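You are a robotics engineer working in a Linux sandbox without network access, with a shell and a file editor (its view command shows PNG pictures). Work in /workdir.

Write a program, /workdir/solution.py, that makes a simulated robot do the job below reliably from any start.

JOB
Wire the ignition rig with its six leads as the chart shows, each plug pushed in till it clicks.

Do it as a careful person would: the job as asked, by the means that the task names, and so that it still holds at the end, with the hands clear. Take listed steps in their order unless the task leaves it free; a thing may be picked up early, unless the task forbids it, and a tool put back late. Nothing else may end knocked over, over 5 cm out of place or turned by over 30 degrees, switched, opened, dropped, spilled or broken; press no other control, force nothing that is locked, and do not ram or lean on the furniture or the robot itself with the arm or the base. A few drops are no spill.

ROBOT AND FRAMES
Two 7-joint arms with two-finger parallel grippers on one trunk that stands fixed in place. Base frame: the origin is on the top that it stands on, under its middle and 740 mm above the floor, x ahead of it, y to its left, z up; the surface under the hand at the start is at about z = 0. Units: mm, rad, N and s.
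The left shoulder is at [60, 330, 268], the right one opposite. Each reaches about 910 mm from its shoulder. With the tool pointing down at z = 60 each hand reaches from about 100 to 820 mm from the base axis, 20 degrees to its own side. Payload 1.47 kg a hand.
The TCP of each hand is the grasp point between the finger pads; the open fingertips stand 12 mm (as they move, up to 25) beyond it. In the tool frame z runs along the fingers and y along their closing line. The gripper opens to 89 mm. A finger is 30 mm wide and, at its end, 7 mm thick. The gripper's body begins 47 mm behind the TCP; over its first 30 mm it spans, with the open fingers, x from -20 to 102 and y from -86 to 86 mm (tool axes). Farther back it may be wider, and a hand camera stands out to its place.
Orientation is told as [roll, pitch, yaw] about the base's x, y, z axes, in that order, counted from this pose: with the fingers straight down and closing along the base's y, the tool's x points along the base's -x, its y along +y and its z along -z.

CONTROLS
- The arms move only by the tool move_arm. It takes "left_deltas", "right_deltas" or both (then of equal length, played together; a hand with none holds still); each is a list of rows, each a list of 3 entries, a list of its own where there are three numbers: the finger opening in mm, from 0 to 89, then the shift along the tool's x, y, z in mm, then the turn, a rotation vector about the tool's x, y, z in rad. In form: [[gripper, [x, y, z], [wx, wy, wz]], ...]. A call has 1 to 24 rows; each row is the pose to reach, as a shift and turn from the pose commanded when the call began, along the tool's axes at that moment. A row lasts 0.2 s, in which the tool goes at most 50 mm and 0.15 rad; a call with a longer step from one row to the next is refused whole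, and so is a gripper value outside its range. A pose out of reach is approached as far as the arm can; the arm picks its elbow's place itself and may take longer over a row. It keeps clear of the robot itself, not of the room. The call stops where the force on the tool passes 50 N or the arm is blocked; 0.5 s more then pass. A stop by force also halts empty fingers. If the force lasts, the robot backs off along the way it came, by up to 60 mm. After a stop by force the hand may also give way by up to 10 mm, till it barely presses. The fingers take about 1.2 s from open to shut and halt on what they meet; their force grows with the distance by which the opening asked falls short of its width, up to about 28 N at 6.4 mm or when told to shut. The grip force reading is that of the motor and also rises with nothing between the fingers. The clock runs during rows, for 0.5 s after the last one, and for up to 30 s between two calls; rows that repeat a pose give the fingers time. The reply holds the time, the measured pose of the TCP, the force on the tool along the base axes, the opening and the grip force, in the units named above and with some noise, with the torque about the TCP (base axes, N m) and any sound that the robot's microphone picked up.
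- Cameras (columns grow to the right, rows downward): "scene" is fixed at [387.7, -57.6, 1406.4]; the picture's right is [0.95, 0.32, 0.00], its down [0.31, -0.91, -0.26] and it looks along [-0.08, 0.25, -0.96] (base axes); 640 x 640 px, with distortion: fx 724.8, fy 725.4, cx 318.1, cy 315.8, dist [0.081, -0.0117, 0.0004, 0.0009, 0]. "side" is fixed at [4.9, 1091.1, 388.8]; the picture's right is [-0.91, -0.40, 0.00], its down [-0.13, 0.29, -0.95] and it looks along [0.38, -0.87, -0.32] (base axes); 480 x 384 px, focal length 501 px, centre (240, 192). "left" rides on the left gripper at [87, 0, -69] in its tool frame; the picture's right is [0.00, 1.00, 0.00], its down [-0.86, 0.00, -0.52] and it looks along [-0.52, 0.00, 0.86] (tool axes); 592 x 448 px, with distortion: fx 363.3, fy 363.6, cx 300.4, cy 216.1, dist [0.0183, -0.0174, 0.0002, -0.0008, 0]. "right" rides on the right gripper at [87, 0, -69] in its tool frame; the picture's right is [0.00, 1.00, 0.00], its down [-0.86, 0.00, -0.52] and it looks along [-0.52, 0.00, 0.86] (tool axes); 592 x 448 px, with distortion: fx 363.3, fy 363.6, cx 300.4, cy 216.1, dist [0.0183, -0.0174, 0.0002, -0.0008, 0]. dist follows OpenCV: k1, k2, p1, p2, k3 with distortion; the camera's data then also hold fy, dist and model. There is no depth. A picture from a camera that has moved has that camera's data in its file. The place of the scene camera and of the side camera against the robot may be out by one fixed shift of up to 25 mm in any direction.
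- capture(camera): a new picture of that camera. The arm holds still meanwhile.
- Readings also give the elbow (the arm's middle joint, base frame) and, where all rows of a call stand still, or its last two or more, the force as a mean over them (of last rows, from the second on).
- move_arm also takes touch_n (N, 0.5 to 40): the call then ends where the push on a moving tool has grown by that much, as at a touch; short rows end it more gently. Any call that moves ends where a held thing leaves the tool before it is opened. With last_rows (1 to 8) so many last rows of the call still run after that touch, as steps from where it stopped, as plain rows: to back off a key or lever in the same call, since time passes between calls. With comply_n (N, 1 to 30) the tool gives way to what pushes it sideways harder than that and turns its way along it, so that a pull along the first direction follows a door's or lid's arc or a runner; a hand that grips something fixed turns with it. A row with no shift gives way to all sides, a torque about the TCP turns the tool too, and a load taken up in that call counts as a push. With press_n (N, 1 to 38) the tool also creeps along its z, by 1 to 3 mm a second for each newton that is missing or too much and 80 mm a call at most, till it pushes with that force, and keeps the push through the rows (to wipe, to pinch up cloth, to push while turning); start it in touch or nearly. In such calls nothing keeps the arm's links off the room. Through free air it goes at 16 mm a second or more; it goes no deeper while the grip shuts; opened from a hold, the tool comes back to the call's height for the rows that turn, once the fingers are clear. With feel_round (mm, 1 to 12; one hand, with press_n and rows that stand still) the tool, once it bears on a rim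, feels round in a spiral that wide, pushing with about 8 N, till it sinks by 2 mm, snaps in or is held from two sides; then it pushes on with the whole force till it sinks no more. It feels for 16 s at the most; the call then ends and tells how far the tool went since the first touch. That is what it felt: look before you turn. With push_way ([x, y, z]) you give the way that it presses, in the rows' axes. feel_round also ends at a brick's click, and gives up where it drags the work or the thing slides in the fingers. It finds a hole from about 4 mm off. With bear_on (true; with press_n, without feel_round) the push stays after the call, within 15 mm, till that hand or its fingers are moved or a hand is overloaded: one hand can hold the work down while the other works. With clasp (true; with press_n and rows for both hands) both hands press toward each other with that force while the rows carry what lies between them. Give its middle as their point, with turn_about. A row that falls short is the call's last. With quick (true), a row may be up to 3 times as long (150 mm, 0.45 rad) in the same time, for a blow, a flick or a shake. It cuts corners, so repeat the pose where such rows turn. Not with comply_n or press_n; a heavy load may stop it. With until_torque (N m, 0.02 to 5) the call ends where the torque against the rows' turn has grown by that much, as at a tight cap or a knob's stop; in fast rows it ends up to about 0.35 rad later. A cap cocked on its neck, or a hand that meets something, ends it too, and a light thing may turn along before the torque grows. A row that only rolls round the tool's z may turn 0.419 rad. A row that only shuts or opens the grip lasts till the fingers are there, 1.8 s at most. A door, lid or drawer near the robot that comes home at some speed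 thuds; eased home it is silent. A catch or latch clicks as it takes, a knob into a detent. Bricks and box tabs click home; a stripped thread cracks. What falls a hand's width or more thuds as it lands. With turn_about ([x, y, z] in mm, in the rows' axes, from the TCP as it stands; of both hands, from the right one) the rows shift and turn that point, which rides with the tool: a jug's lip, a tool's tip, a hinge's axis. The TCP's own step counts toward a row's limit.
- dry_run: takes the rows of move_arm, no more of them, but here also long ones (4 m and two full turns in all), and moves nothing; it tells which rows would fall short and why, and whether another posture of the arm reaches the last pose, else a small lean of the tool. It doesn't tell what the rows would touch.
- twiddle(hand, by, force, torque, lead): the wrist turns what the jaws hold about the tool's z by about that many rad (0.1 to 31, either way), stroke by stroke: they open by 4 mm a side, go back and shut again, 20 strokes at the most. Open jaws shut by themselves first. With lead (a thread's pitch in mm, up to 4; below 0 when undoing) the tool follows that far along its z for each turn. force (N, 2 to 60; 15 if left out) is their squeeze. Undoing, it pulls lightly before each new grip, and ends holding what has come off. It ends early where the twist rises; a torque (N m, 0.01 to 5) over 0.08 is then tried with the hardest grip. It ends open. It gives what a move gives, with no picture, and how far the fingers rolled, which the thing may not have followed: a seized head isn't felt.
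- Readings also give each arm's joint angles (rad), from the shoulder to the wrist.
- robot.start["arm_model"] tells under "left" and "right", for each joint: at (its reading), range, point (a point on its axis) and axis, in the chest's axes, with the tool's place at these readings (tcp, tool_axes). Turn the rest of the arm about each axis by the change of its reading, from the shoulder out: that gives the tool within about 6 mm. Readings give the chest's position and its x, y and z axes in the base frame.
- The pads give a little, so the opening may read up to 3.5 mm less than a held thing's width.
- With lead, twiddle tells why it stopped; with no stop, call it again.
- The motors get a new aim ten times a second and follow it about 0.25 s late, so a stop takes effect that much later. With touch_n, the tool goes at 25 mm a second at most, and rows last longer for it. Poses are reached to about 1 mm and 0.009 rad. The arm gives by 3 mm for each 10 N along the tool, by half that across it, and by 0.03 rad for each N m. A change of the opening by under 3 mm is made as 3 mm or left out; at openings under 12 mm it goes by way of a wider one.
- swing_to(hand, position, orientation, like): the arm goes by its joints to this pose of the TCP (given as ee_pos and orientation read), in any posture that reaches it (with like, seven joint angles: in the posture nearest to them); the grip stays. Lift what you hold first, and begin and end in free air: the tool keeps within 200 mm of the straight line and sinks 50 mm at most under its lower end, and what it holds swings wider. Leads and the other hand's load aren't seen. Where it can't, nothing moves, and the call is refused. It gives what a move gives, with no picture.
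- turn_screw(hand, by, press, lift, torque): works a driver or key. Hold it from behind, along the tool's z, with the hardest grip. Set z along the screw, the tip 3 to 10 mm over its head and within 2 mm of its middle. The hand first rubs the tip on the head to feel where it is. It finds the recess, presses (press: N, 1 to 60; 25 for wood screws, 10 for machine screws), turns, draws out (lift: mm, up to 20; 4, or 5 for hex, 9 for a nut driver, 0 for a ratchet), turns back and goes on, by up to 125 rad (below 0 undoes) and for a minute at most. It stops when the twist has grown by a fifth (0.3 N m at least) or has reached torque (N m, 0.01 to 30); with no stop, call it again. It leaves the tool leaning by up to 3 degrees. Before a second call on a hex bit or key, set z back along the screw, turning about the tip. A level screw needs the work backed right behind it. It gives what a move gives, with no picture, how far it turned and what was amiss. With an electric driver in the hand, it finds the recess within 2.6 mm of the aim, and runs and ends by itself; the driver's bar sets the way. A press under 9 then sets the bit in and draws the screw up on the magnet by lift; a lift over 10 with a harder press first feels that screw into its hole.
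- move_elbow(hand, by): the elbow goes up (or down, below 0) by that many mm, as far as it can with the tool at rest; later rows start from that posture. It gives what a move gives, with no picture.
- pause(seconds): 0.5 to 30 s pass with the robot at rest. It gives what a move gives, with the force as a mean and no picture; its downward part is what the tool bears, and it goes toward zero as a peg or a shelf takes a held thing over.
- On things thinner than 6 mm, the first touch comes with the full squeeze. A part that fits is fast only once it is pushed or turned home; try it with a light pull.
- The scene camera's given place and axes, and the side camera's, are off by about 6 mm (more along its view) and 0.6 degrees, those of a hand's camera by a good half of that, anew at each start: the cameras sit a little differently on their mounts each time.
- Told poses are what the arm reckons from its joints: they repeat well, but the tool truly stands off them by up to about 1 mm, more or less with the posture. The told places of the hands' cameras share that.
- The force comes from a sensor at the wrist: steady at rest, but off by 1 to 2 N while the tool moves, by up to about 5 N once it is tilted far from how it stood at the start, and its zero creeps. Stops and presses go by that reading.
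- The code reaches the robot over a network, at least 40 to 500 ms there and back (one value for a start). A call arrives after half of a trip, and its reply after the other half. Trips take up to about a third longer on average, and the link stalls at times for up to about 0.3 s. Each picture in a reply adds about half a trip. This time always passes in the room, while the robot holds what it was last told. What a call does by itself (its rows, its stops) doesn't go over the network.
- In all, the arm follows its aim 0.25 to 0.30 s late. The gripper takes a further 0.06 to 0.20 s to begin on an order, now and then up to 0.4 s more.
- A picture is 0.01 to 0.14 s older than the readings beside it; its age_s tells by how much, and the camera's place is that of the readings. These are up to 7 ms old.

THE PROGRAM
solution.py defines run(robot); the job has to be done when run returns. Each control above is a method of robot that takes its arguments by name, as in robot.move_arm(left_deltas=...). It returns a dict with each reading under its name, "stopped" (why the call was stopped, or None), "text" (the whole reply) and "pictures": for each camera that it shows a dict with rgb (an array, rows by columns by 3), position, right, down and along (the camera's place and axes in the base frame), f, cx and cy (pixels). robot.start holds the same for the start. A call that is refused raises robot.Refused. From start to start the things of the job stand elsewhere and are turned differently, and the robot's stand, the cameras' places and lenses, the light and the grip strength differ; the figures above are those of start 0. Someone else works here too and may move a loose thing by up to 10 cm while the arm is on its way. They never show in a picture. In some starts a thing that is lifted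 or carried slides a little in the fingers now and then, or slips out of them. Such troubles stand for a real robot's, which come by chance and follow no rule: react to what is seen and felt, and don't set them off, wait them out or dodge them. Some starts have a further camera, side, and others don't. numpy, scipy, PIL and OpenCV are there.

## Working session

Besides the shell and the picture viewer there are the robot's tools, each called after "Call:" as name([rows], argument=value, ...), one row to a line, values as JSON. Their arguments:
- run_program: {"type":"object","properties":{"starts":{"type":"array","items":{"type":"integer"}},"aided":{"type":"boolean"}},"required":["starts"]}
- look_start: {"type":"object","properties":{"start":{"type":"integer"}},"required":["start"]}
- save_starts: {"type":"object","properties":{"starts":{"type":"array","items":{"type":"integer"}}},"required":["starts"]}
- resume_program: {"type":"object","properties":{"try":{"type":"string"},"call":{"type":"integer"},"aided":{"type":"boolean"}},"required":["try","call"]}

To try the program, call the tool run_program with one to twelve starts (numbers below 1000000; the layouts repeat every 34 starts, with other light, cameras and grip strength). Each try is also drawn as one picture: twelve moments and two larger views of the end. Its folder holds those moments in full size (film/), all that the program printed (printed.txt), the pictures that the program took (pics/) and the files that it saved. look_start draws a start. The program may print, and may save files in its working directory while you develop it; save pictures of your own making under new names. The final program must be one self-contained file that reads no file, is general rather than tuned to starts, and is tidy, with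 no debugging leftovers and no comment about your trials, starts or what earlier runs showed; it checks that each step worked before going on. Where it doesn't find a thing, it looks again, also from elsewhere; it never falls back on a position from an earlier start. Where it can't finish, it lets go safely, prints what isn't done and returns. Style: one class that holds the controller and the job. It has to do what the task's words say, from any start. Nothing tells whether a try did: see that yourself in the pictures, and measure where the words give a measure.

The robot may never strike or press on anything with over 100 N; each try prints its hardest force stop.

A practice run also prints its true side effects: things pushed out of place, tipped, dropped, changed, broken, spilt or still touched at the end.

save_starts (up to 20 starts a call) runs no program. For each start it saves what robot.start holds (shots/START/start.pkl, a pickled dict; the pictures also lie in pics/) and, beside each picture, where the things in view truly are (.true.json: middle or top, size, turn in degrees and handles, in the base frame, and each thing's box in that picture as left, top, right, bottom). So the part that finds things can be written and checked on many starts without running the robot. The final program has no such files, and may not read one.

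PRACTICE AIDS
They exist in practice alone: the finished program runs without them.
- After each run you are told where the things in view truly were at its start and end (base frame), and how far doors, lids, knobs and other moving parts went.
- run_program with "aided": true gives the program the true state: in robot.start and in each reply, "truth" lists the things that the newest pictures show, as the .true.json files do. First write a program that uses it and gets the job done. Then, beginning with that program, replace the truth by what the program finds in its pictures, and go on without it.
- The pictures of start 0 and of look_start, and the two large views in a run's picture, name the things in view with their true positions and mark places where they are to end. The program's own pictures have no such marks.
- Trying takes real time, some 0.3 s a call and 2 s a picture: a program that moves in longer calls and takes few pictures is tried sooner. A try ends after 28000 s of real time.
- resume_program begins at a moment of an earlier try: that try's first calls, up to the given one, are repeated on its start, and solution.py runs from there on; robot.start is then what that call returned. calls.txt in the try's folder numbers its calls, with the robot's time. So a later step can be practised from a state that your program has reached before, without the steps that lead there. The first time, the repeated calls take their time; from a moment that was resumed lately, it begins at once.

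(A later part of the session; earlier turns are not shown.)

```bash
cd /workdir; cat src/p9_job.py src/p6_look.py src/run.py
```

```text
    # ------------------------------------------------------------- the job

    def find_rig(self):
        views = [self.make_view(name, picture) for name, picture in self.robot.start["pictures"].items()]
        self.rig = max((self.search_rig(view) for view in views), key=lambda found: found[0])[1]
        self.parked = {hand: self.parking(hand) for hand in HANDS}
        return self.calibrate(HANDS)

    def wires(self):
        """The chart's wires as (colour, socket, socket), or None if it can't be read."""
        for y, rise in ((0, 1.0), (70, 0.7), (-70, 0.7), (0, 1.6)):
            views = self.look(self.from_rig([240, y, 135]), self.from_rig([-1, 0, rise]) - self.rig[:3], 420)
            for i in range(len(views)):
                score, chart = self.find_chart(views[i:] + views[:i])
                posts = self.read_chart(views, chart) if score > 0.6 else None
                self.note("chart", score, chart, posts)  #DBG
                if posts:
                    self.chart = chart
                    return [("orange", post, number) for number, post in sorted(posts.items())] + [
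                        ("red", "battery", "3V"), ("blue", "switch", "SW")]
        return None

    def fellow(self, plug):
        """The plug at the other end of this one's cord, if that is known."""
        for cord in self.cords:
            if self.holds(cord.ends, plug):
                return cord.ends[cord.ends[0] is plug]
        return None

    def candidates(self, wire, anywhere=False):
        """The loose plugs that may go into the wire's next socket."""
        colour, *sockets = wire
        plugs = [plug for plug in self.loose if plug.colour == colour]
        begun = [self.seated[socket] for socket in sockets if socket in self.seated]
        if colour != "orange":
            return plugs
        if not begun:
            return [plug for plug in plugs if self.holds(plugs, self.fellow(plug))
                    and (anywhere or self.to_rig(plug.front)[1] * SOCKETS[sockets[0]][1] > 0)]
        single = [plug for plug in plugs if self.fellow(plug) is None]
        count = len(plugs) + sum(plug.colour == colour for plug in self.seated.values())
        if len(single) == 1 and count == PLUG_COUNT[colour] and self.fellow(begun[0]) is None:
            return single
        return [plug for plug in plugs if self.fellow(plug) is begun[0]]

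    def search(self, wire):
        """Looks round the rig, at the wire's end of it first, till it finds a plug for the wire."""
        side = np.sign(SOCKETS[wire[1]][1])
        places = [(60, 310), (-130, 260), (0, 160), (170, 260), (-190, 130), (-60, 460), (150, 460), (0, 0),
                  (60, -310), (-130, -260), (-280, 300), (-220, 0), (0, -160), (170, -260)]
        for x, y in places if wire[0] == "orange" else [places[1], places[0]] + places[2:]:
            if self.candidates(wire):
                return self.candidates(wire)
            self.survey(self.from_rig([x, side * y, 0]))
        return self.candidates(wire, anywhere=True)

    def standing(self, socket):
        """The plugs that stand in a socket without being home."""
        return [plug for plug in self.loose
                if np.linalg.norm(plug.front - self.mouth(socket)) < 15 and plug.axis[2] < -0.9]

    def wire_up(self, wire):
        """Plugs both ends of a lead in, as far as it can."""
        for attempt in range(10):
            empty = [socket for socket in wire[1:] if socket not in self.seated]
            if not empty:
                break
            socket = max(empty, key=lambda socket: len(self.standing(socket)))
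            plugs = self.standing(socket) or self.search(wire)
            plan = next(filter(None, map(self.get_ready, self.choices(plugs, socket, stuck=attempt == 6))), None)
            if plan is None:
                self.note("NO PLAN", wire, len(plugs))  #DBG
                break
            if plan.goal.spot is not None:
                self.spent[socket].append(plan.goal.spot)
            self.survey(self.carry_out(plan) * [1, 1, 0.5])
            if "pop" in self.heard:
                self.inspect()

    def inspect(self):
        """Looks the seated plugs over from above and, while one that was heard to pop isn't found, from the side."""
        for y in (100, -100):
            self.survey(self.from_rig([-25, y, 40]))
        rises = {socket: [] for socket in self.seated}
        for y, toward in ((100, (-1, 0, 0.9)), (-100, (-1, 0, 0.9)), (90, (0, 1, 0.9)), (-90, (0, -1, 0.9))):
            if "pop" not in self.heard:
                return
            views = self.look(self.from_rig([-25, y, 55]), self.from_rig(toward) - self.rig[:3], 270)
            self.check_seats(views)
            for socket, plug in self.seated.items():
                if self.in_sight(views, self.middle(plug)):
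                    rises[socket].append(self.rise(views, self.sight_socket(views, socket), plug.colour))
        lifted = [(min((rise for rise in rises[socket] if not np.isnan(rise)), default=0), socket)
                  for socket in self.seated]
        self.note("   LIFTED", lifted)  #DBG
        for rise, socket in sorted(lifted, reverse=True)[:self.heard.count("pop")]:
            if rise > 2.5:
                self.loose.append(self.seated.pop(socket))
                self.loose[-1].front = self.mouth(socket) + rise * UP
        self.heard = ""

    def work(self):
        if not self.find_rig():
            return print("Not done: the rig wasn't found.")
        wires = self.wires()
        if wires is None:
            return print("Not done: the chart couldn't be read.")
        wires.sort(key=lambda wire: (-np.sign(SOCKETS[wire[1]][1]), wire[0] != "orange", abs(SOCKETS[wire[1]][1])))
        self.circuit = {one: other for wire in wires for one, other in itertools.permutations(wire[1:])}
        for _ in range(4):
            for wire in wires:
                self.wire_up(wire)
            self.inspect()
            if len(self.seated) == len(self.circuit):
                break
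        for hand in HANDS:
            self.park(hand)
        print(*["."] * 60, sep="\n")  #DBG
        for colour, first, second in wires:
            if first not in self.seated or second not in self.seated:
                print(f"Not done: the {colour} lead from {first} to {second}.")
    # ------------------------------------------------------------- looking

    def capture(self, camera):
        self.shots = getattr(self, "shots", 0) + 1  #DBG
        reply = self.robot.capture(camera=camera)
        self.truth = reply.get("truth", [])  #DBG
        self.heard += reply.get("heard", "")
        return self.make_view(camera, reply["pictures"][camera])

    def use(self, hand):
        """Makes this the working hand, with the other one out of its way."""
        if not self.park(HANDS[hand == "left"]):
            return False
        self.active = hand
        return True

    def look_plans(self, target, toward, distance):
        """Ways to take three pictures of a place from about this direction, the easiest first."""
        first, second = self.across(toward)
        offsets = np.array([(0, 0)] + [(r * np.cos(a), r * np.sin(a)) for r in (110, 220) for a in np.arange(6) * np.pi / 3])
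        offsets, rolls = np.repeat(offsets, 8, 0), np.tile(np.arange(8) * np.pi / 4, len(offsets))
        corners = rolls[:, None] + np.arange(3) * 2 * np.pi / 3
        spread = offsets[:, None] + 75 * self.heading(corners)[..., :2]
        eyes = target + distance * toward + spread @ [first, second]
        down = (self.heading(rolls)[:, :2] @ [first, second])[:, None]
        along = self.unit(self.unit(target - eyes) + 0.1 * down)
        right = self.unit(np.cross(down, along))
        tools = np.stack([right, np.cross(along, right), along], -1) @ CAMERA_AXES
        positions = eyes - tools @ CAMERA_IN_TOOL
        plans = []
        for hand in HANDS:
            q, index = self.postures(hand, positions[:, 0], tools[:, 0])
            other = self.parked[HANDS[hand == "left"]]
            _, room, gap = self.rehearse(hand, q, positions[index], tools[index], WIDE_OPEN, True, other)
            cost = (np.linalg.norm(offsets[index], axis=1) / 110 + 0.3 * np.linalg.norm(q - self.joints(hand), axis=1)
                    + 1.5 * (hand != self.active) + 3 * np.maximum(0.4 - room, 0) + np.maximum(50 - gap, 0) / 25)
            plans += [Item(hand=hand, q=q[i], poses=list(zip(positions[index[i]], tools[index[i]])), cost=cost[i])
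                      for i in np.flatnonzero((room > 0.08) & (gap > 15))]
        return sorted(plans, key=lambda plan: plan.cost)

    def look(self, target, toward=UP, distance=350.0, hands=HANDS):
        """Pictures of a place from one of the hands; none if it can't be seen."""
        plans = self.look_plans(np.asarray(target, float), self.unit(toward), distance)
        for plan in [plan for plan in plans if plan.hand in hands][:12:3]:
            hand = plan.hand
            self.note("look", hand, self.to_rig(target).round(), "cost %.1f" % plan.cost)  #DBG
            if not self.use(hand) or not self.travel(hand, plan.q, plan.poses[0]):
                continue
            if self.opening[hand] != WIDE_OPEN:
                self.grip(hand, WIDE_OPEN)
            views = [self.capture(hand)]
            for pose in plan.poses[1:]:
                if self.glide(hand, pose):
                    views.append(self.capture(hand))
            if len(views) > 1:
                self.refine(views)
                return views
        return []

    def calibrate(self, hands):
        """Looks at the rig, to know where it stands as this hand's camera sees it."""
        for place in ((0, 0, 40), (-30, 90, 40), (-30, -90, 40)):
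            views, before = self.look(self.from_rig(place), distance=310, hands=hands), (self.rig, self.mount)
            if views and not self.sightings:
                self.rig = max((self.search_rig(view) for view in views), key=lambda found: found[0])[1]
            for reach in (22, 6, 2):
                sightings = list(filter(None, (self.sight_marks(view, reach) for view in views)))
                self.fit_rig(self.sightings + sightings)
            self.note("rig", self.rig, [len(seen.places) for seen in sightings], self.mount)  #DBG
            if sum(len(seen.places) for seen in sightings) > 22:
                self.sightings += sightings
                return True
            self.rig, self.mount = before
        return False

    def calibrated(self, hand):
        """The number of pictures that the mount of this hand's camera is fitted to."""
        return sum(seen.view.name == hand for seen in self.sightings)

    def refine(self, views):
        """Betters the calibration with further pictures, till there are plenty."""
        if views and 0 < self.calibrated(views[0].name) < 30:
            sightings = filter(None, (self.sight_marks(view, 4) for view in views))
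            self.sightings += [seen for seen in sightings if len(seen.places) > 2]
            self.fit_rig(self.sightings)
            self.note("   refined", self.rig * [1, 1, 1, 1000], self.mount[views[0].name] * [1, 1, 1, 1000, 1000, 1000])  #DBG

    def in_sight(self, views, point):
        """Whether two of the pictures or more would show a thing at this point."""
        around = point + 18 * np.r_[np.eye(3)[:2], -np.eye(3)[:2]]
        return sum(self.sample(self.colour_maps(view, "orange").known, self.project(view, around)).min() > 0.5
                   for view in views) >= 2

    def survey(self, target, toward=UP):
        """Looks at a place and brings what is known of the plugs and cords there up to date."""
        views = self.look(target, toward)
        if views and not self.calibrated(views[0].name) and not self.calibrate([views[0].name]):
            return []
        if views:
            self.take_stock(views)
        return views

    def check_seats(self, views):
        """Strikes off the seated plugs that these pictures show to be gone, and a pop for each."""
        for socket, plug in list(self.seated.items()):
            fit = self.fit_plug(views, plug.colour, plug.front, plug.axis, trust=(3, 0.05))
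            bare = sum(self.find_mark(view, self.rig_marks()[socket], 2, 0.7) is not None for view in views)
            if fit.views: self.note("   seated", socket, fit.front - plug.front, "%.2f" % fit.support, fit.views, bare)  #DBG
            if (bare > 1 and fit.support < 0.5) or (fit.views > 1 and fit.support < 0.2):
                self.note("   GONE", socket)  #DBG
                del self.seated[socket]
                self.heard = self.heard.replace("pop", "", 1)

    def take_stock(self, views):
        """Finds the loose plugs and the cords in these pictures; what they can't show stays as it was known."""
        self.check_seats(views)
        found = [plug for colour in PIN_LENGTH for plug in self.find_plugs(views, colour)
                 if self.in_sight(views, self.middle(plug))]
        for (index, plug), old in itertools.product(enumerate(found), self.loose):
            if plug.colour == old.colour and np.linalg.norm(plug.front - old.front) < 6 and plug.axis @ old.axis > 0.98:
                vars(old).update(vars(plug))
                found[index] = old
        self.loose = found + [old for old in self.loose if not self.in_sight(views, self.middle(old))
                              and all(np.linalg.norm(self.middle(old) - self.middle(new)) > 12 for new in found)]
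        joined = [(plug, self.seated[self.circuit[socket]]) for socket, plug in self.seated.items()
                  if self.circuit[socket] in self.seated]
        ends = [plug for socket, plug in self.seated.items() if self.circuit[socket] not in self.seated]
        cords = [cord for plug, other in joined if self.in_sight(views, self.middle(plug))
                 for cord in self.trace_cord(views, plug, [other])]
        for plug in ends + found:
            if self.in_sight(views, self.middle(plug)):
                others = [other for other in self.loose + ends if other is not plug and other.colour == plug.colour]
                cords += self.trace_cord(views, plug, others)
        for cord in self.cords:
            cord.score *= 0.8 if any(self.in_sight(views, self.middle(end)) for end in cord.ends) else 1
        known = self.loose + list(self.seated.values())
        cords += [cord for cord in self.cords if all(self.holds(known, end) for end in cord.ends)]
        self.cords = []
        for cord in sorted(cords, key=lambda cord: -cord.score):
            if cord.score > 0.3 and not any(self.holds(other.ends, end) for other in self.cords for end in cord.ends):
                self.cords.append(cord)
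        for plug in found: self.note("   plug", plug.colour, self.to_rig(plug.front).round(1), "az %.0f pitch %.0f" % (np.degrees(np.arctan2(plug.axis[1], plug.axis[0]) - self.rig[3]), np.degrees(np.arcsin(-plug.axis[2]))), "support %.2f" % plug.support)  #DBG
        for cord in self.cords: self.note("   cord", [self.to_rig(end.front).round() for end in cord.ends], "score %.2f top %.0f" % (cord.score, cord.points[:, 2].max()))  #DBG
        import pickle; pickle.dump((self.rig, self.mount, self.chart, self.loose, self.seated, self.cords, {h: self.joints(h) for h in HANDS}, self.circuit, self.failures, self.spent), open("stock_%03d.pkl" % self.shots, "wb"))  #DBG

    @staticmethod
    def holds(things, thing):
        return any(thing is other for other in things)



def run(robot):
    Wiring(robot).work()
```

```bash
cd /workdir; cat src/p7_plan.py
```

```text
    # ------------------------------------------------------------ planning

    def solids(self, without=None):
        """The rig and the plugs as points, with a radius for each."""
        def slab(x0, x1, y0, y1, z, step=6):
            xs, ys = (np.linspace(a, b, int((b - a) / step) + 2) for a, b in ((x0, x1), (y0, y1)))
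            return np.array(list(itertools.product(xs, ys, [z])))

        x, y = BOARD
        rim = slab(-x, x, -y, y, BOARD_Z, 5)
        parts = [slab(-x, x, -y, y, BOARD_Z, 14), rim[(abs(rim[:, :2]) == BOARD).any(1)],
                 slab(-89, -39, -86, 86, MOUTH_Z)]
        for y in (-150, 150):
            parts += [slab(-100, -66, y - 32, y + 32, 52), slab(-66, -24, y - 32, y + 32, MOUTH_Z)]
        for post in CHART_POSTS:
            x, y = SOCKETS[post]
            cylinder = slab(CYLINDER_X - 35, CYLINDER_X + 35, y - 35, y + 35, CYLINDER_Z + 1)
            parts += [slab(x - 13, x + 13, y - 13, y + 13, MOUTH_Z),
                      cylinder[np.hypot(cylinder[:, 0] - CYLINDER_X, cylinder[:, 1] - y) < 35]]
        points = [self.from_rig(np.concatenate(parts))]
        radii = [np.zeros(len(points[0]))]
        for plug in self.loose + list(self.seated.values()):
            if plug is not without:
                points.append(plug.front + np.array([8, -3, -9, -15, -21, -26, -34, -42])[:, None] * plug.axis)
                radii.append([2, 7, 7, 7, 7, 7, 4, 2])
        return np.concatenate(points), np.concatenate(radii)

    def hand_gaps(self, positions, tools, opening, points):
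        """The distance of each of the hand's boxes from each point, for an array of poses."""
        local = np.float32((points - positions[..., None, :]) @ tools)
        x, y, z = local[..., 0], abs(local[..., 1]), local[..., 2]
        return np.stack([np.sqrt(np.maximum(np.maximum(x0 - x, x - x1), 0) ** 2
                                 + np.maximum(y - half - widens * opening / 2, 0) ** 2
                                 + np.maximum(np.maximum(z0 - z, z - z1), 0) ** 2)
                         for x0, x1, half, z0, z1, widens, _ in HAND_BOXES.tolist()], -1)

    def tightness(self, positions, tools, opening, solids, cords):
        """What it costs to have the hand at some poses, one after another; inf where it would hit something."""
        points, radii = solids
        near = np.linalg.norm(points - positions.reshape(-1, 3).mean(0), axis=1) < 260
        gaps = (self.hand_gaps(positions, tools, opening, points[near]) - radii[near, None]).min(-2, initial=99)
        x0, x1, half, z0, z1, widens, wanted = HAND_BOXES.T
        rise_x, rise_y, rise_z = np.moveaxis(tools[..., 2, :, None], -2, 0)
        floor = (positions[..., 2:] + np.minimum(x0 * rise_x, x1 * rise_x) + np.minimum(z0 * rise_z, z1 * rise_z)
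                 - (half + widens * opening / 2) * abs(rise_y))
        ease = (np.minimum(gaps, floor) / wanted).min(-2)
        cost = np.where(ease.min(-1) < 1, np.inf, 0.6 * (np.clip((4 - ease) / 3, 0, 1) ** 2).sum(-1))
        if len(cords):
            brushed = np.clip(1 - self.hand_gaps(positions, tools, opening, cords) / 10, 0, 1).max(-3)
            cost += 1.5 * np.log1p(0.08 * brushed.max(-1).sum(-1) + 0.2 * brushed[..., :2].max(-1).sum(-1))
        for position, tool in self.failures:
            alike = (np.linalg.norm(positions - position, axis=-1) < 20) & ((tools * tool).sum((-1, -2)) > 2.9)
            cost += 1.2 * alike.any(-1)
        return cost

    def cord_points(self, plug, own):
        """The points of the known cords; of this plug's own, if wanted, those away from the plug."""
        points = [np.zeros((0, 3))]
        for cord in self.cords:
            if not self.holds(cord.ends, plug):
                points.append(cord.points)
            elif own:
                points.append(cord.points[8:] if cord.ends[0] is plug else cord.points[:-8])
        return np.concatenate(points)

    def hold_on(self, plug, slant, top, back=None):
        """A way to hold a plug. The hand leans to the side top, with the fingers at the angle slant to the
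        plug and with its camera on top if that is positive; their ends begin back behind the plug's front.

        Its frame has the plug's axis and that side as its first columns;
        tool and tcp are the hand's axes and place in that frame."""
        top = self.unit(top - (top @ plug.axis) * plug.axis)
        sine, cosine, sign = np.sin(abs(slant)), np.cos(slant), np.sign(slant)
        x, z = sign * np.array([sine, cosine, 0]), np.array([cosine, -sine, 0])
        tool = np.column_stack([x, np.cross(z, x), z])
        back = back or max(21.5, 2 * FINGER_HALF * sine + 3.0)
        corners = plug.front - back * plug.axis + np.outer([0, 2 * FINGER_HALF], sine * plug.axis + cosine * top)
        ground = BOARD_Z * (abs(self.to_rig(corners)[:, :2]) < np.add(BOARD, 5)).all(1)
        depth = np.clip((corners[:, 2] - ground).min() - 0.9, 4.5, 7.5)
        return Item(slant=slant, back=back, on_cord=back > BOOT_END, front=plug.front, tool=tool,
                    frame=np.column_stack([plug.axis, top, np.cross(plug.axis, top)]),
                    tcp=np.array([-back, -depth, 0]) - tool @ [-sign * FINGER_HALF, 0, FINGER_END])

    @staticmethod
    def hand_at(hold, front, frame):
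        """The hand's pose when the plug that it holds has this one."""
        return front + frame @ hold.tcp, frame @ hold.tool

    def approach(self, hold, distances):
        """The hand's poses at these distances before it takes the plug."""
        position, tool = self.hand_at(hold, hold.front, hold.frame)
        way = self.unit(1.5 * UP - tool[:, 2])
        return position + np.multiply.outer(distances, way), np.broadcast_to(tool, np.shape(distances) + (3, 3))

    def tipped(self, frame, goal, twists, shares):
        """A plug's frame on its way to pointing down into a socket, or to lying level at another goal,
        while it turns by twists about the vertical."""
        if goal.socket:
            tipping = self.unit(np.cross(frame[:, 0], -UP)) * np.arccos(np.clip(-frame[2, 0], -1, 1))
        else:
            side = self.unit(frame[:, 2] * [1, 1, 0])
            tipping = Rotation.from_matrix(np.column_stack([np.cross(UP, side), UP, side]) @ frame.T).as_rotvec()
        turning = self.turn(np.multiply.outer(np.multiply.outer(twists, shares), UP))
        return turning @ self.turn(np.multiply.outer(shares, tipping)) @ frame

    def goal_for(self, plug, socket, front=None):
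        """Where a plug is to go, and how high it is carried there."""
        front, cords = self.mouth(socket) if socket else front, self.cord_points(plug, False)
        ends = np.array([plug.front, front + 0.1]) * [1, 1, 0]
        crossed = cords[self.rod_gap(cords * [1, 1, 0], *ends, 50) < 0, 2].max(initial=0)
        over_rig = self.box_gap(self.to_rig(np.linspace(*ends, 20))[:, :2], -np.array(BOARD), BOARD).min() < 10
        height = np.clip(crossed + 25, 110 if over_rig else 50, HIGHEST_CARRY)
        return Item(socket=socket, front=front, height=height, detour=[], spot=None)

    def carry(self, hold, goal, twists, count):
        """The hand's poses from over the plug's place to over the goal."""
        shares = np.linspace(0, 1, count + 1)
        corners = np.array([np.r_[hold.front[:2], max(goal.height, hold.front[2] + 30)], *goal.detour,
                            np.r_[goal.front[:2], goal.height]])
        fronts = np.stack([np.interp(shares, np.linspace(0, 1, len(corners)), part) for part in corners.T], -1)
        return self.hand_at(hold, fronts, self.tipped(hold.frame, goal, twists, shares))

    def visit(self, hold, goal, twists):
        """The hand's poses down to the goal and, having let go, away from it."""
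        position, tool = self.hand_at(hold, goal.front, self.tipped(hold.frame, goal, twists, np.ones(1)))
        rises, backs = np.array([[50, 25, 0, 0, 0, 40, 90], [0, 0, 0, 15, 30, 30, 30]])[..., None]
        return position + rises * UP - backs * tool[..., 2], np.repeat(tool, len(rises), -3)

    def holds_on(self, plug, slants, backs=(None,), stand_in=None):
        """The holds on a plug (or on a stand-in for it) that leave the hand room, each with its cost."""
        solids, cords, holds = self.solids(plug), self.cord_points(plug, stand_in is None), []
        plug = stand_in or plug
        side, top = self.across(plug.axis)
        rolls = [0.0] if self.middle(plug)[2] < 10 else np.radians(np.arange(-180, 180, 22.5))
        for (slant, dislike), roll in itertools.product(slants.items(), rolls):
            for rank, (back, opening) in enumerate(itertools.product(backs, (TAKE_OPEN, LEAVE_OPEN))):
                hold = self.hold_on(plug, np.radians(slant), np.cos(roll) * top + np.sin(roll) * side, back)
                positions, tools = self.approach(hold, np.array([0, 12, 30, 60]))
                if tools[0, 2, 2] > -0.4:
                    break
                hold.opening, hold.cost = opening, dislike + 0.3 * rank + abs(tools[0, 2, 1])
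                hold.cost += self.tightness(positions, tools, opening, solids, cords)
                if np.isfinite(hold.cost):
                    holds.append(hold)
                    break
        return sorted(holds, key=lambda hold: hold.cost)[:10]

    def cord_holds(self, plug):
        """Holds on a plug's cord, as if that ran on straight to the plug."""
        holds = []
        for index in (5, 9, 13, 17, 21):
            point, behind = plug.tail[index], BOOT_END + index * CORD_STEP
            axis = self.unit((plug.tail[index - 2] - plug.tail[index + 2]) * [1, 1, 0])
            for rise in (0, 3, 6):
                stand_in = Item(front=np.r_[point[:2], max(point[2] + rise, PLUG_RADIUS)] + behind * axis, axis=axis)
                slants = dict.fromkeys((90, -90), (index + rise) / 10)
                found = self.holds_on(plug, slants, [behind + FINGER_HALF], stand_in)[:4]
                holds += found
                if found:
                    break
        return sorted(holds, key=lambda hold: hold.cost)

    def twist_costs(self, hold, plug, goal):
        """The turns about the vertical that bring the hand to the goal with room to spare, and their costs."""
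        twists = np.radians(np.arange(-180, 180, 10))
        if not goal.socket:
            level = self.tipped(hold.frame, goal, 0.0, 1.0)[:, 0]
            twists = np.arctan2(np.cross(level, goal.axis)[2], level @ goal.axis) + np.array([-0.5, 0, 0.5])
        cost = self.tightness(*(part[:, :5] for part in self.visit(hold, goal, twists)), LEAVE_OPEN,
                              self.solids(plug), self.cord_points(plug, False))
        cost += 0 if goal.socket else np.array([0.5, 0, 0.5])
        twists, cost = np.r_[twists, twists - np.copysign(2 * np.pi, twists)], np.r_[cost, cost]
        cost += 0.12 * twists ** 2
        good = np.isfinite(cost) & (abs(twists) < 4.2)
        return twists[good], cost[good]

    def strain(self, hand, q, hold, goal, twists):
        """What it costs the arm to do the whole move from these postures before the plug; inf if it can't."""
        down = [np.broadcast_to(part, (len(q),) + part.shape) for part in self.approach(hold, np.array([60, 30, 0, 40]))]
        parts = zip(down, self.carry(hold, goal, twists, 16), self.visit(hold, goal, twists))
        _, room, gap = self.rehearse(hand, q, *(np.concatenate(part, 1) for part in parts), TAKE_OPEN,
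                                     other=self.parked[HANDS[hand == "left"]])
        return np.where((room > 0.05) & (gap > 3), 4 * np.maximum(0.3 - room, 0) + np.maximum(35 - gap, 0) / 20, np.inf)

    def plans(self, plug, goal, holds, ceiling=9.0, spread=1.2):
        """Ways to take a plug to a goal by one of these holds that cost about as little as the best."""
        plans = []
        for hold in holds:
            if hold.cost > ceiling:
                break
            twists, costs = self.twist_costs(hold, plug, goal)
            for hand in HANDS:
                cost = hold.cost + costs + 0.4 * (hand != self.active)
                if not (cost < ceiling).any():
                    continue
                starts = self.postures(hand, *self.approach(hold, np.array([100])))[0]
                starts = starts[self.clearance(hand, starts, TAKE_OPEN, other=self.parked[HANDS[hand == "left"]]) > 15]
                if not len(starts):
                    continue
                start, turn = np.array(list(itertools.product(range(len(starts)), np.flatnonzero(cost < ceiling)))).T
                q, twist = starts[start], twists[turn]
                cost = cost[turn] + self.strain(hand, q, hold, goal, twist) + 0.2 * abs(q[:, 2])
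                order = np.argsort(cost)
                kinds = np.c_[np.round(twist / 0.6), np.round(q[:, 6] / 3)][order]
                plans += [Item(hand=hand, plug=plug, goal=goal, hold=hold, q=q[i], twist=twist[i], cost=cost[i])
                          for i in order[np.unique(kinds, axis=0, return_index=True)[1]] if cost[i] < ceiling]
                ceiling = min([ceiling] + [plan.cost + spread for plan in plans])
        return plans

    def plug_in_plans(self, plug, socket, **limits):
        return self.plans(plug, self.goal_for(plug, socket), self.holds_on(plug, SLANTS), **limits)

    def spots(self, plug, socket):
        """Free places on the table for a socket's plug, well apart and the handiest first.

        Each is within the cord's reach and has the heading that the cord's spring gives the plug there."""
        fellow = self.seated.get(self.circuit[socket]) or self.fellow(plug)
        tied = self.holds(self.seated.values(), fellow)
        anchor = fellow.front - BOOT_END * fellow.axis if fellow else plug.tail[-1]
        boots = self.from_rig(list(itertools.product(range(-250, 176, 25), range(-425, 426, 25), [0])))
        boots[:, 2] = PLUG_RADIUS
        reach = (boots - anchor) * [1, 1, 0]
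        length = np.linalg.norm(reach, axis=1)
        bend = np.full(len(boots), 0.35) if tied else np.clip(1.35 - length / 250, 0.2, 1.2)
        side = np.sign(np.cross(plug.front - anchor, plug.axis)[2])
        axes = self.heading(np.arctan2(reach[:, 1], reach[:, 0]) + side * bend)
        fronts = boots + BOOT_END * axes
        bodies = fronts[:, None] + np.array([10, -15, -40])[:, None] * axes[:, None]
        board = self.box_gap(self.to_rig(bodies)[..., :2], -np.array(BOARD), BOARD).min(1)
        away = np.linalg.norm(fronts - plug.front, axis=1)
        shoulders = np.array([model.points[0][:2] for model in self.models.values()])
        room = np.minimum(self.room_gap(bodies).min(1) - 80,
                          np.linalg.norm(fronts[:, None, :2] - shoulders, axis=-1).min(1) - 230)
        free = (board > 25) & (room > 0) & (length < (250 if tied else 330)) & (away > 30)
        for other in self.loose:
            free &= (other is plug) | (np.linalg.norm(bodies - self.middle(other), axis=-1).min(1) > 42)
        cost = (away / 200 + 0.2 * (1 - axes @ plug.axis) + np.maximum(60 - room, 0) / 70
                + np.maximum(190 - length, 0) / 80 + np.maximum(90 - board, 0) / 60)
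        for place in self.spent[socket]:
            cost += 0.8 + 1.5 * (np.linalg.norm(fronts - place, axis=1) < 45)
        spots = []
        for i in np.argsort(cost):
            if free[i] and all(np.linalg.norm(fronts[i] - spot.front) > 45 for spot in spots):
                spots.append(Item(front=fronts[i], axis=axes[i], cost=cost[i]))
        return spots

    def shift_plans(self, plug, socket, holds):
        """Ways to lay a plug elsewhere by one of these holds, so that it can be taken to its socket from there."""
        plans, loose, cords, best = [], self.loose, self.cords, 12.0 + 0.8 * len(self.spent[socket])
        for rank, spot in enumerate(self.spots(plug, socket) if holds else ()):
            if plans and rank > 15:
                break
            goal = self.goal_for(plug, None, spot.front + 2 * UP)
            goal.axis, goal.spot = spot.axis, spot.front
            ways = self.plans(plug, goal, holds, ceiling=best - spot.cost, spread=0.6)
            if not ways:
                continue
            self.loose = [other for other in loose if other is not plug]
            self.cords = [cord for cord in cords if not self.holds(cord.ends, plug)]
            onward = self.plug_in_plans(spot, socket, ceiling=best - spot.cost, spread=0)
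            self.loose, self.cords = loose, cords
            for way in ways if onward else ():
                way.cost += spot.cost + min(plan.cost for plan in onward)
                plans.append(way)
                best = min(best, way.cost)
        return plans

    def drag_plans(self, plugs, socket):
        """Ways to draw a socket's plug into the open by its lead: the end that is plugged in already
        comes out, goes high over a free place till the other hangs down to there, and goes in again."""
        partner, plans = self.seated.get(self.circuit[socket]), []
        if partner is None:
            return plans
        plug, holds = (plugs or [partner])[0], self.holds_on(partner, SLANTS)
        spots = [spot for spot in self.spots(plug, socket) if np.linalg.norm(spot.front - plug.front) > 90]
        for spot in spots[:8]:
            goal, place = self.goal_for(partner, self.circuit[socket]), spot.front * [1, 1, 0]
            beyond = place + 90 * self.unit((place - plug.front) * [1, 1, 0])
            goal.detour = [place + goal.height * UP, beyond + DRAG_HEIGHT * UP, place + goal.height * UP]
            goal.spot = spot.front
            for plan in self.plans(partner, goal, holds):
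                plan.cost += spot.cost
                plans.append(plan)
        return plans

    def choices(self, plugs, socket, stuck):
        """Sets of plans to be tried in turn: easy ones that plug one of these plugs in, then hard ones
        and ones that lay it better first, and last, unless the work is stuck, ones that move it by its cord."""
        if stuck:
            yield self.drag_plans(plugs, socket)
        direct = [plan for plug in plugs for plan in self.plug_in_plans(plug, socket)]
        yield [plan for plan in direct if plan.cost < 3]
        yield [plan for plan in direct if plan.cost >= 3] + [
            plan for plug in plugs
            for plan in self.shift_plans(plug, socket, self.holds_on(plug, SHIFT_SLANTS, (None, 22, 14)))]
        yield [plan for plug in plugs for plan in self.shift_plans(plug, socket, self.cord_holds(plug))]
        yield self.drag_plans(plugs, socket)
```

```bash
cd /workdir; cat src/p5_arms.py src/p4_cords.py
```

```text
    # ------------------------------------------------- the arms and the room

    def arm_model(self, hand):
        model, chest = self.robot.start["arm_model"][hand], np.array(self.robot.start["chest position"])
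        low, high = np.array(model["range"], float).T
        return Item(at=np.array(model["at"]), low=low, high=high, points=np.array(model["point"]) + chest,
                    axes=self.unit(model["axis"]), tcp=np.array(model["tcp"]) + chest,
                    tool=Rotation.from_matrix(np.array(model["tool_axes"]).T).as_matrix())

    def joints(self, hand):
        return np.array(self.state[hand + "_joint angles"], float)

    def pose(self, hand):
        """The measured place and axes (as columns) of a hand's TCP."""
        turned = Rotation.from_euler("xyz", self.state[hand + "_orientation"]).as_matrix()
        return np.array(self.state[hand + "_ee_pos"], float), turned @ TOOL_AT_REST

    def chain(self, hand, q):
        """The tool's pose and the joints' axes for one posture or an array of them."""
        model = self.models[hand]
        turn, shift = np.broadcast_to(np.eye(3), q.shape[:-1] + (3, 3)), 0.0
        points, axes = [], []
        for i in range(7):
            points.append(turn @ model.points[i] + shift)
            axes.append(turn @ model.axes[i])
            angle, cross = (q[..., i] - model.at[i])[..., None, None], np.cross(np.eye(3), model.axes[i])
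            turn = turn @ (np.eye(3) + np.sin(angle) * cross + (1 - np.cos(angle)) * (cross @ cross))
            shift = points[-1] - turn @ model.points[i]
        return Item(tcp=turn @ model.tcp + shift, tool=turn @ model.tool,
                    points=np.stack(points, -2), axes=np.stack(axes, -2))

    def follow(self, hand, q, position, tool, steps):
        """Takes postures to these poses by the least motion; also tells which got there."""
        model = self.models[hand]
        for _ in range(steps):
            arm = self.chain(hand, q)
            miss = np.concatenate([(position - arm.tcp) / 300, np.cross(arm.tool, tool, axis=-2).sum(-1) / 2], -1)
            slopes = np.concatenate([np.cross(arm.axes, arm.tcp[..., None, :] - arm.points) / 300, arm.axes], -1)
            step = slopes @ np.linalg.solve(slopes.swapaxes(-1, -2) @ slopes + 1e-3 * np.eye(6), miss[..., None])
            step = step[..., 0] / np.maximum(abs(step).max(-2) / 0.5, 1)
            q = np.clip(q + step, model.low, model.high)
        return q, (np.linalg.norm(miss, axis=-1) < 0.02) & ((arm.tool * tool).sum((-1, -2)) > 2)

    def joint_room(self, hand, q):
        """How far a posture is from the ends of its joints and from the stretched arm."""
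        model = self.models[hand]
        return np.minimum(np.minimum(q - model.low, model.high - q).min(-1), q[..., 3] - 0.55)

    def balls(self, hand, q, opening):
        """The arm (nine balls from the shoulder on) and then the hand, as centres and radii."""
        arm = self.chain(hand, q)
        shoulder, elbow, wrist = (arm.points[..., i, :] for i in (1, 3, 5))
        links = [shoulder + share * (elbow - shoulder) for share in (0, 0.35, 0.68, 1)]
        links += [wrist - back * self.models[hand].axes[0, 2] * arm.axes[..., 4, :] for back in (290, 195, 100, 0)]
        links.append(arm.tcp - 235 * arm.tool[..., 2])
        own = HAND_BALLS[:, :3] + HAND_BALLS[:, 4:] * [0, opening / 2, 0]
        centres = np.concatenate([np.stack(links, -2), arm.tcp[..., None, :] + own @ arm.tool.swapaxes(-1, -2)], -2)
        return centres, np.r_[85, 80, 75, 90, 70, 65, 65, 62, 55, HAND_BALLS[:, 3]]

    def room_gap(self, points):
        """How far points are from the back of the bench, the chart, the mast and the arms' columns."""
        chart, wider = (np.array([135, 0, 0, np.pi / 6]), 140) if self.chart is None else (self.chart, 3)
        foot, frame = self.chart_frame(chart)
        sheet = (points - foot) @ frame.T
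        beyond = np.stack([abs(sheet[..., 0]) - CHART_SIZE[0] / 2 - wider, sheet[..., 2] - 3, points[..., 2] - 275], -1)
        gaps = [BACK_X - self.to_rig(points)[..., 0], self.box_gap(beyond, -np.inf, 0)]
        gaps += [self.rod_gap(points, *rod) for rod in MAST]
        gaps += [self.rod_gap(points, model.points[0] * [1, 1, 0], model.points[0], 58) for model in self.models.values()]
        return np.min(gaps, 0)

    def cord_top(self):
        return min(max([110 if self.seated else 85] + [cord.points[:, 2].max() for cord in self.cords]), 150)

    def clearance(self, hand, q, opening, flying=False, other=None):
        """The least gap of an arm to the room, to itself and to the other arm.

        A flying hand also has to stay over the table, the rig and the cords; else the links alone."""
        centres, radii = self.balls(hand, q, opening)
        gaps = self.room_gap(centres[..., 2:, :]) - radii[2:]
        gaps[..., 0] = np.maximum(gaps[..., 0], 30)
        low = slice(2, None if flying else 9)
        top = self.cord_top() if flying else 80
        corner = np.array([*BOARD, top]) + (40 * flying, 40 * flying, 0)
        below = np.minimum(self.box_gap(self.to_rig(centres[..., low, :]), -corner, corner),
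                           centres[..., low, 2] - 50 * flying) - radii[low]
        own = np.linalg.norm(centres[..., 7:, None, :] - centres[..., None, :3, :], axis=-1) - radii[7:, None] - radii[:3]
        fellow = HANDS[hand == "left"]
        places, sizes = self.balls(fellow, self.joints(fellow) if other is None else other, WIDE_OPEN)
        apart = (centres ** 2).sum(-1)[..., None] + (places ** 2).sum(-1) - 2 * centres @ places.T
        apart = np.sqrt(np.maximum(apart, 0)) - radii[:, None] - sizes
        return np.min([gaps.min(-1), below.min(-1), own.min((-1, -2)) + 10, apart.min((-1, -2)) - 35], 0)

    def postures(self, hand, positions, tools):
        """Postures that reach these poses with the elbow up, and the index of the pose for each."""
        offset = positions - 200 * tools[..., 2] - self.models[hand].points[0]
        seeds = np.array([(-0.8 * swivel, -0.1, swivel, 2.0, roll, bend, spin)
                          for swivel, roll, bend in ((0, 0, 1.3), (-0.6, -0.9, 1.2), (0.6, 0.9, 1.2),
                                                     (0.6, -0.9, 1.2), (-0.6, 0.9, 1.2))
                          for spin in (-2.0, 0.0, 2.0)])
        q = np.tile(seeds, (len(positions), 1, 1))
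        q[..., 0] += self.models[hand].axes[0, 2] * np.arctan2(offset[:, 1], offset[:, 0])[:, None]
        index = np.repeat(np.arange(len(positions)), len(seeds))
        q, reached = self.follow(hand, q.reshape(-1, 7), positions[index], tools[index], 18)
        good = reached & (self.joint_room(hand, q) > 0.08) & (abs(q[:, 2]) < 1.6)
        q, index = q[good], index[good]
        kept = np.unique(np.c_[index, np.round(q[:, 2::2] / 0.7)], axis=0, return_index=True)[1]
        return q[kept], index[kept]

    def rehearse(self, hand, q, positions, tools, opening, flying=False, other=None):
        """Plays paths (an array of them, pose after pose) on the model.

        Returns each one's last posture, its least joint room and its least clearance."""
        room, postures = np.full(q.shape[:-1], np.inf), []
        for i in range(positions.shape[-2]):
            last, (q, reached) = q, self.follow(hand, q, positions[..., i, :], tools[..., i, :, :], 3)
            smooth = reached & (abs(q - last).max(-1) < 0.7)
            room = np.minimum(room, np.where(smooth, self.joint_room(hand, q), -1))
            postures.append(q)
        gap, alive = np.full(room.shape, -1.0), room > 0
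        gap[alive] = self.clearance(hand, np.stack(postures, -2)[alive], opening, flying, other).min(-1)
        return q, room, gap

    # -------------------------------------------------------------- moving

    def line(self, start, end, step=30.0, angle=0.11):
        """The poses of a straight move, without its start."""
        spin = Rotation.from_matrix(end[1] @ start[1].T).as_rotvec()
        count = int(np.ceil(max(np.linalg.norm(end[0] - start[0]) / step, np.linalg.norm(spin) / angle, 1)))
        return [(start[0] + (end[0] - start[0]) * t, self.turn(spin * t) @ start[1])
                for t in np.arange(1, count + 1) / count]

    def take_in(self, reply):
        self.state = reply
        self.heard += reply.get("heard", "")
        if reply.get("heard"): self.note("   heard", reply["heard"])  #DBG

    def force(self, hand):
        return np.array(self.state[hand + "_wrist_force"], float)

    def rows(self, hand, poses):
        """Poses as rows of a call; the turns run on smoothly past a half turn."""
        position, tool = self.aim[hand]
        rows, last = [], np.zeros(3)
        for place, axes in poses:
            spin = Rotation.from_matrix(tool.T @ axes).as_rotvec()
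            last = min(spin, spin - 2 * np.pi * self.unit(spin), key=lambda other: np.linalg.norm(other - last))
            rows.append([float(self.opening[hand]), ((place - position) @ tool).tolist(), last.tolist()])
        return rows

    def in_reach(self, hand, poses):
        reply = self.robot.dry_run(**{hand + "_deltas": self.rows(hand, poses)})
        if "short" in reply["text"]: self.note("   dry run:", reply["text"])  #DBG
        return "short" not in reply["text"]

    def play(self, hand, poses, opening=None, **options):
        """Moves a hand through poses that are a row apart; returns why it stopped, or None."""
        if opening is not None:
            self.opening[hand] = opening
        for first in range(0, len(poses), 24):
            rows = self.rows(hand, poses[first:first + 24])
            self.take_in(self.robot.move_arm(**{hand + "_deltas": rows}, **options))
            self.aim[hand] = poses[first + len(rows) - 1]
            (position, tool), (wanted, axes) = self.pose(hand), self.aim[hand]
            short = ("commanded pose" in self.state["text"] or (tool * axes).sum() < 2.99
                     or np.linalg.norm(position - wanted) > 4 + np.linalg.norm(self.force(hand)))
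            if self.state["stopped"] or short: self.note("   stop:" if "as was asked" in self.state["text"] else "   ODD STOP", [l[:40 if "as was asked" in l else 400] for l in self.state["text"].split("\n") if not l.startswith(("left_", "left j", "right_", "right j", "chest", "time", "heard"))], self.force(hand), position - wanted, self.joints(hand))  #DBG
            if self.state["stopped"] or short:
                self.aim[hand] = position, tool
                return self.state["stopped"] or "fell short"
        return None

    def move(self, hand, *ends, step=30.0, **options):
        """Moves a hand straight to one pose after another."""
        poses = [self.aim[hand]]
        for end in ends:
            poses += self.line(poses[-1], end, step)
        return self.play(hand, poses[1:], **options)

    def shift(self, hand, by, **options):
        return self.move(hand, (self.aim[hand][0] + by, self.aim[hand][1]), **options)

    def grip(self, hand, opening):
        self.play(hand, [self.aim[hand]], opening)
        return self.state[hand + "_gripper_width"]

    def swing_gaps(self, hand, first, second):
        """The least clearance of swings from some postures to others, but for their very ends."""
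        first, second = np.broadcast_arrays(first, second)
        shares = np.linspace(0, 1, 19)[:, None]
        q = first[..., None, :] + shares * (second - first)[..., None, :]
        tcp = self.chain(hand, q).tcp
        strays = np.linalg.norm(tcp - tcp[..., :1, :] - shares * (tcp[..., -1:, :] - tcp[..., :1, :]), axis=-1).max(-1)
        sinks = tcp[..., [0, -1], 2].min(-1) - tcp[..., 2].min(-1)
        gaps = self.clearance(hand, q, self.opening[hand], flying=True)
        allowed = np.minimum(gaps[..., :1] - 3 + 200 * shares[:, 0], gaps[..., -1:] - 3 + 200 * shares[::-1, 0])
        return np.where((strays < 180) & (sinks < 40), (gaps - np.minimum(allowed, 30)).min(-1), -np.inf)

    def route(self, hand, goal):
        """Postures to swing through to reach this one, with the arm clear all the way, or None."""
        start = self.joints(hand)
        if self.swing_gaps(hand, start, goal) >= 0:
            return [goal]
        random = np.random.default_rng(0)
        vias = start + np.clip(random.uniform(-0.25, 1.25, (240, 1)) + random.normal(0, 0.12, (240, 7)), 0, 1) * (goal - start)
        folded = FOLDED + random.normal(0, 0.25, (240, 7)) + vias * [1, 0, 0, 0, 0, 0, 1]
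        vias += random.uniform(0, 1, (240, 1)) * (folded - vias)
        vias = vias[(self.joint_room(hand, vias) > 0.1) & (self.clearance(hand, vias, self.opening[hand], True) > 30)]
        nodes = np.r_[[start], vias, [goal]]
        lengths = np.linalg.norm(nodes[:, None] - nodes, axis=-1) + 1
        checked = np.zeros(len(nodes), bool)
        cost, before = np.r_[0, np.full(len(nodes) - 1, np.inf)], np.zeros(len(nodes), int)
        arrives = self.swing_gaps(hand, nodes, goal) >= 0
        for _ in range(30):
            rank = np.where(checked, np.inf, cost + lengths[:, -1] + 2 * ~arrives)
            here = np.argmin(rank)
            if not np.isfinite(rank[here]):
                break
            if arrives[here]:
                path = [goal]
                while here:
                    path, here = [nodes[here]] + path, before[here]
                return path
            checked[here] = True
            better = np.flatnonzero(cost[here] + lengths[here] < cost)
            better = better[self.swing_gaps(hand, nodes[here], nodes[better]) >= 0]
            cost[better], before[better] = cost[here] + lengths[here, better], here
        return None

    def swing(self, hand, q, pose=None):
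        arm = self.chain(hand, q)
        position, tool = (arm.tcp, arm.tool) if pose is None else pose
        try:
            self.take_in(self.robot.swing_to(
                hand=hand, position=position.tolist(), like=q.tolist(),
                orientation=Rotation.from_matrix(tool @ TOOL_AT_REST).as_euler("xyz").tolist()))
        except self.robot.Refused as refusal:
            self.note("   swing refused:", refusal)  #DBG
            return False
        self.note("   swing", hand, q.round(2), "off", (self.joints(hand) - q).round(2), self.state["stopped"] or "")  #DBG
        self.aim[hand] = self.pose(hand) if self.state["stopped"] else (position, tool)
        return not self.state["stopped"]

    def glide(self, hand, pose, like=None):
        """Takes the empty hand straight to a pose, if that is clear and ends near the posture like."""
        poses = self.line(self.aim[hand], pose, 40)
        positions, tools = map(np.array, zip(*poses))
        start = self.joints(hand)[None]
        q, room, gap = self.rehearse(hand, start, positions[None], tools[None], self.opening[hand], flying=True)
        least = self.clearance(hand, np.r_[start, q], self.opening[hand], True).min() - 3
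        if room[0] < 0.05 or gap[0] < min(least, 20) or (like is not None and abs(q[0] - like).max() > 0.25):
            return False
        return self.play(hand, poses) is None

    def travel(self, hand, q, pose=None):
        """Takes the empty hand to a posture (and exactly to its pose, if given)."""
        if pose is not None and self.glide(hand, pose, q):
            return True
        for _ in range(6):
            path = self.route(hand, q)
            if path is None or not self.swing(hand, path[0], pose if len(path) == 1 else None):
                if path is None: self.note("   no route", hand, self.joints(hand), q.round(2))  #DBG
                return False
            if len(path) == 1:
                return True
        return False

    def parking(self, hand):
        """The folded posture that keeps an arm farthest from the work."""
        q = np.tile(PARKED, (25, 1))
        q[:, 0] = np.linspace(-1.9, 1.9, 25)
        centres, radii = self.balls(hand, q, WIDE_OPEN)
        work = self.from_rig([(x, y, 400) for x in (-150, 0) for y in range(-400, 401, 100)])
        away = -(1 / np.linalg.norm(centres[:, 3:11, None] - work, axis=-1) ** 4).sum((1, 2))
        gaps = (self.room_gap(centres[:, 3:]) - radii[3:]).min(-1)
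        first = np.argmin(abs(q[:, 0] - self.joints(hand)[0]) + 10 * (gaps < 30))
        open_way = [gaps[min(i, first):max(i, first) + 1].min() >= 30 for i in range(len(q))]
        return q[np.argmax(np.where(open_way, away, -np.inf))]

    def park(self, hand):
        goal = np.r_[self.parked[hand][:6], np.clip(self.joints(hand)[6], -1.5, 1.5)]
        return abs(self.joints(hand) - goal)[:6].max() < 0.3 or self.travel(hand, goal)

    # ----------------------------------------------------------- the cords

    def cord_map(self, view, colour):
        """A picture in which the cord of a lead with plugs of this colour is bright."""
        if (colour, "cord") not in view.maps:
            rgb = cv2.GaussianBlur(view.rgb, (0, 0), 0.8)
            r, g, b = np.moveaxis(rgb, -1, 0)
            level = cv2.GaussianBlur(rgb.mean(2), (0, 0), 12) + 25
            bright = {"orange": rgb.min(2), "red": r - np.maximum(g, b), "blue": 1.3 * (b - np.maximum(r, g))}[colour]
            view.maps[colour, "cord"] = bright, level
        return view.maps[colour, "cord"]

    def cord_evidence(self, views, colour, points, ways):
        """How clearly the pictures show a cord that runs these ways through these points, up to 1."""
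        total, count = np.zeros(len(points)), np.zeros(len(points))
        for view in views:
            bright, level = self.cord_map(view, colour)
            pixels = self.project(view, points)
            width = 2.8 * view.focal[0] / np.linalg.norm(points - self.placed(view)[0], axis=1) + 1.2
            side = self.unit((self.project(view, points + ways) - pixels)[:, ::-1] * [1, -1]) * width[:, None]
            middle = self.sample(bright, pixels)
            ridge = middle - np.maximum(self.sample(bright, pixels + side), self.sample(bright, pixels - side))
            known = self.sample(self.colour_maps(view, "orange").known, pixels) > 0.5
            total += known * (middle > 0) * np.tanh(np.maximum(ridge, 0) / (0.4 * self.sample(level, pixels, 1.0)))
            count += known
        return total / np.maximum(count, 2)

    def trace_cord(self, views, plug, others, step=CORD_STEP, beam=250):
        """Follows a plug's cord through the pictures.

        Returns, for each of the other plugs that it may lead to, an item with the two ends,
        the cord's points and a score of up to 1; the likeliest comes first.
        The plug keeps the first stretch of its cord as its tail."""
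        bends = np.array([(0, 0)] + [(bend * np.cos(angle), bend * np.sin(angle))
                                     for bend, count in ((0.1, 6), (0.22, 8), (0.4, 8))
                                     for angle in np.arange(count) * 2 * np.pi / count])
        jitter = np.array(list(itertools.product((-1.2, 0, 1.2), repeat=2))) @ self.across(plug.axis)
        paths = (plug.front - BOOT_END * plug.axis + jitter)[:, None]
        ways, curls, scores = np.tile(-plug.axis, (9, 1)), np.zeros((9, 3)), np.zeros(9)
        found = {}
        for length in np.arange(step, CORD_LENGTH + 25, step):
            side = self.unit(np.cross(ways, [0.01, 0.02, 1]))
            changes = bends @ np.stack([side, np.cross(ways, side)], 1)
            turned = self.unit((ways + 0.6 * curls)[:, None] + changes).reshape(-1, 3)
            parents = np.repeat(np.arange(len(paths)), len(bends))
            points = paths[parents, -1] + step * turned
            totals = (scores[parents] + self.cord_evidence(views, plug.colour, points, turned)
                      - 6 * (changes ** 2).sum(2).ravel() - 0.4 * np.maximum(1 - points[:, 2], 0))
            order = np.argsort(-totals)[:10 * beam]
            cells = np.round(np.c_[points[order] / 2.5, turned[order] * 3]).astype(int)
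            order = order[np.sort(np.unique(cells, axis=0, return_index=True)[1])[:beam]]
            paths = np.concatenate([paths[parents[order]], points[order, None]], 1)
            ways, curls, scores = turned[order], turned[order] - ways[parents[order]], totals[order]
            if paths.shape[1] == 24:
                plug.tail = paths[0]
            for index, other in enumerate(others if length > CORD_LENGTH - 60 else ()):
                gaps = np.linalg.norm(paths[:, -1] - other.front + BOOT_END * other.axis, axis=1)
                rest = max(CORD_LENGTH - length, 0) * self.holds(self.seated.values(), other)
                gaps = np.maximum(gaps - 0.7 * rest, 0)
                strain = (0.3 * gaps + 4 * (1 - ways @ other.axis) * (rest < 20)
                          + 0.3 * max(abs(length + rest - CORD_LENGTH) - 6, 0))
                ends = (scores - strain) * step / (length + rest / 2) - (gaps > 12)
                best = np.argmax(ends)
                if ends[best] > (found[index].score if index in found else 0.0):
                    found[index] = Item(ends=(plug, other), points=paths[best], score=float(ends[best]))
        return sorted(found.values(), key=lambda cord: -cord.score)
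```

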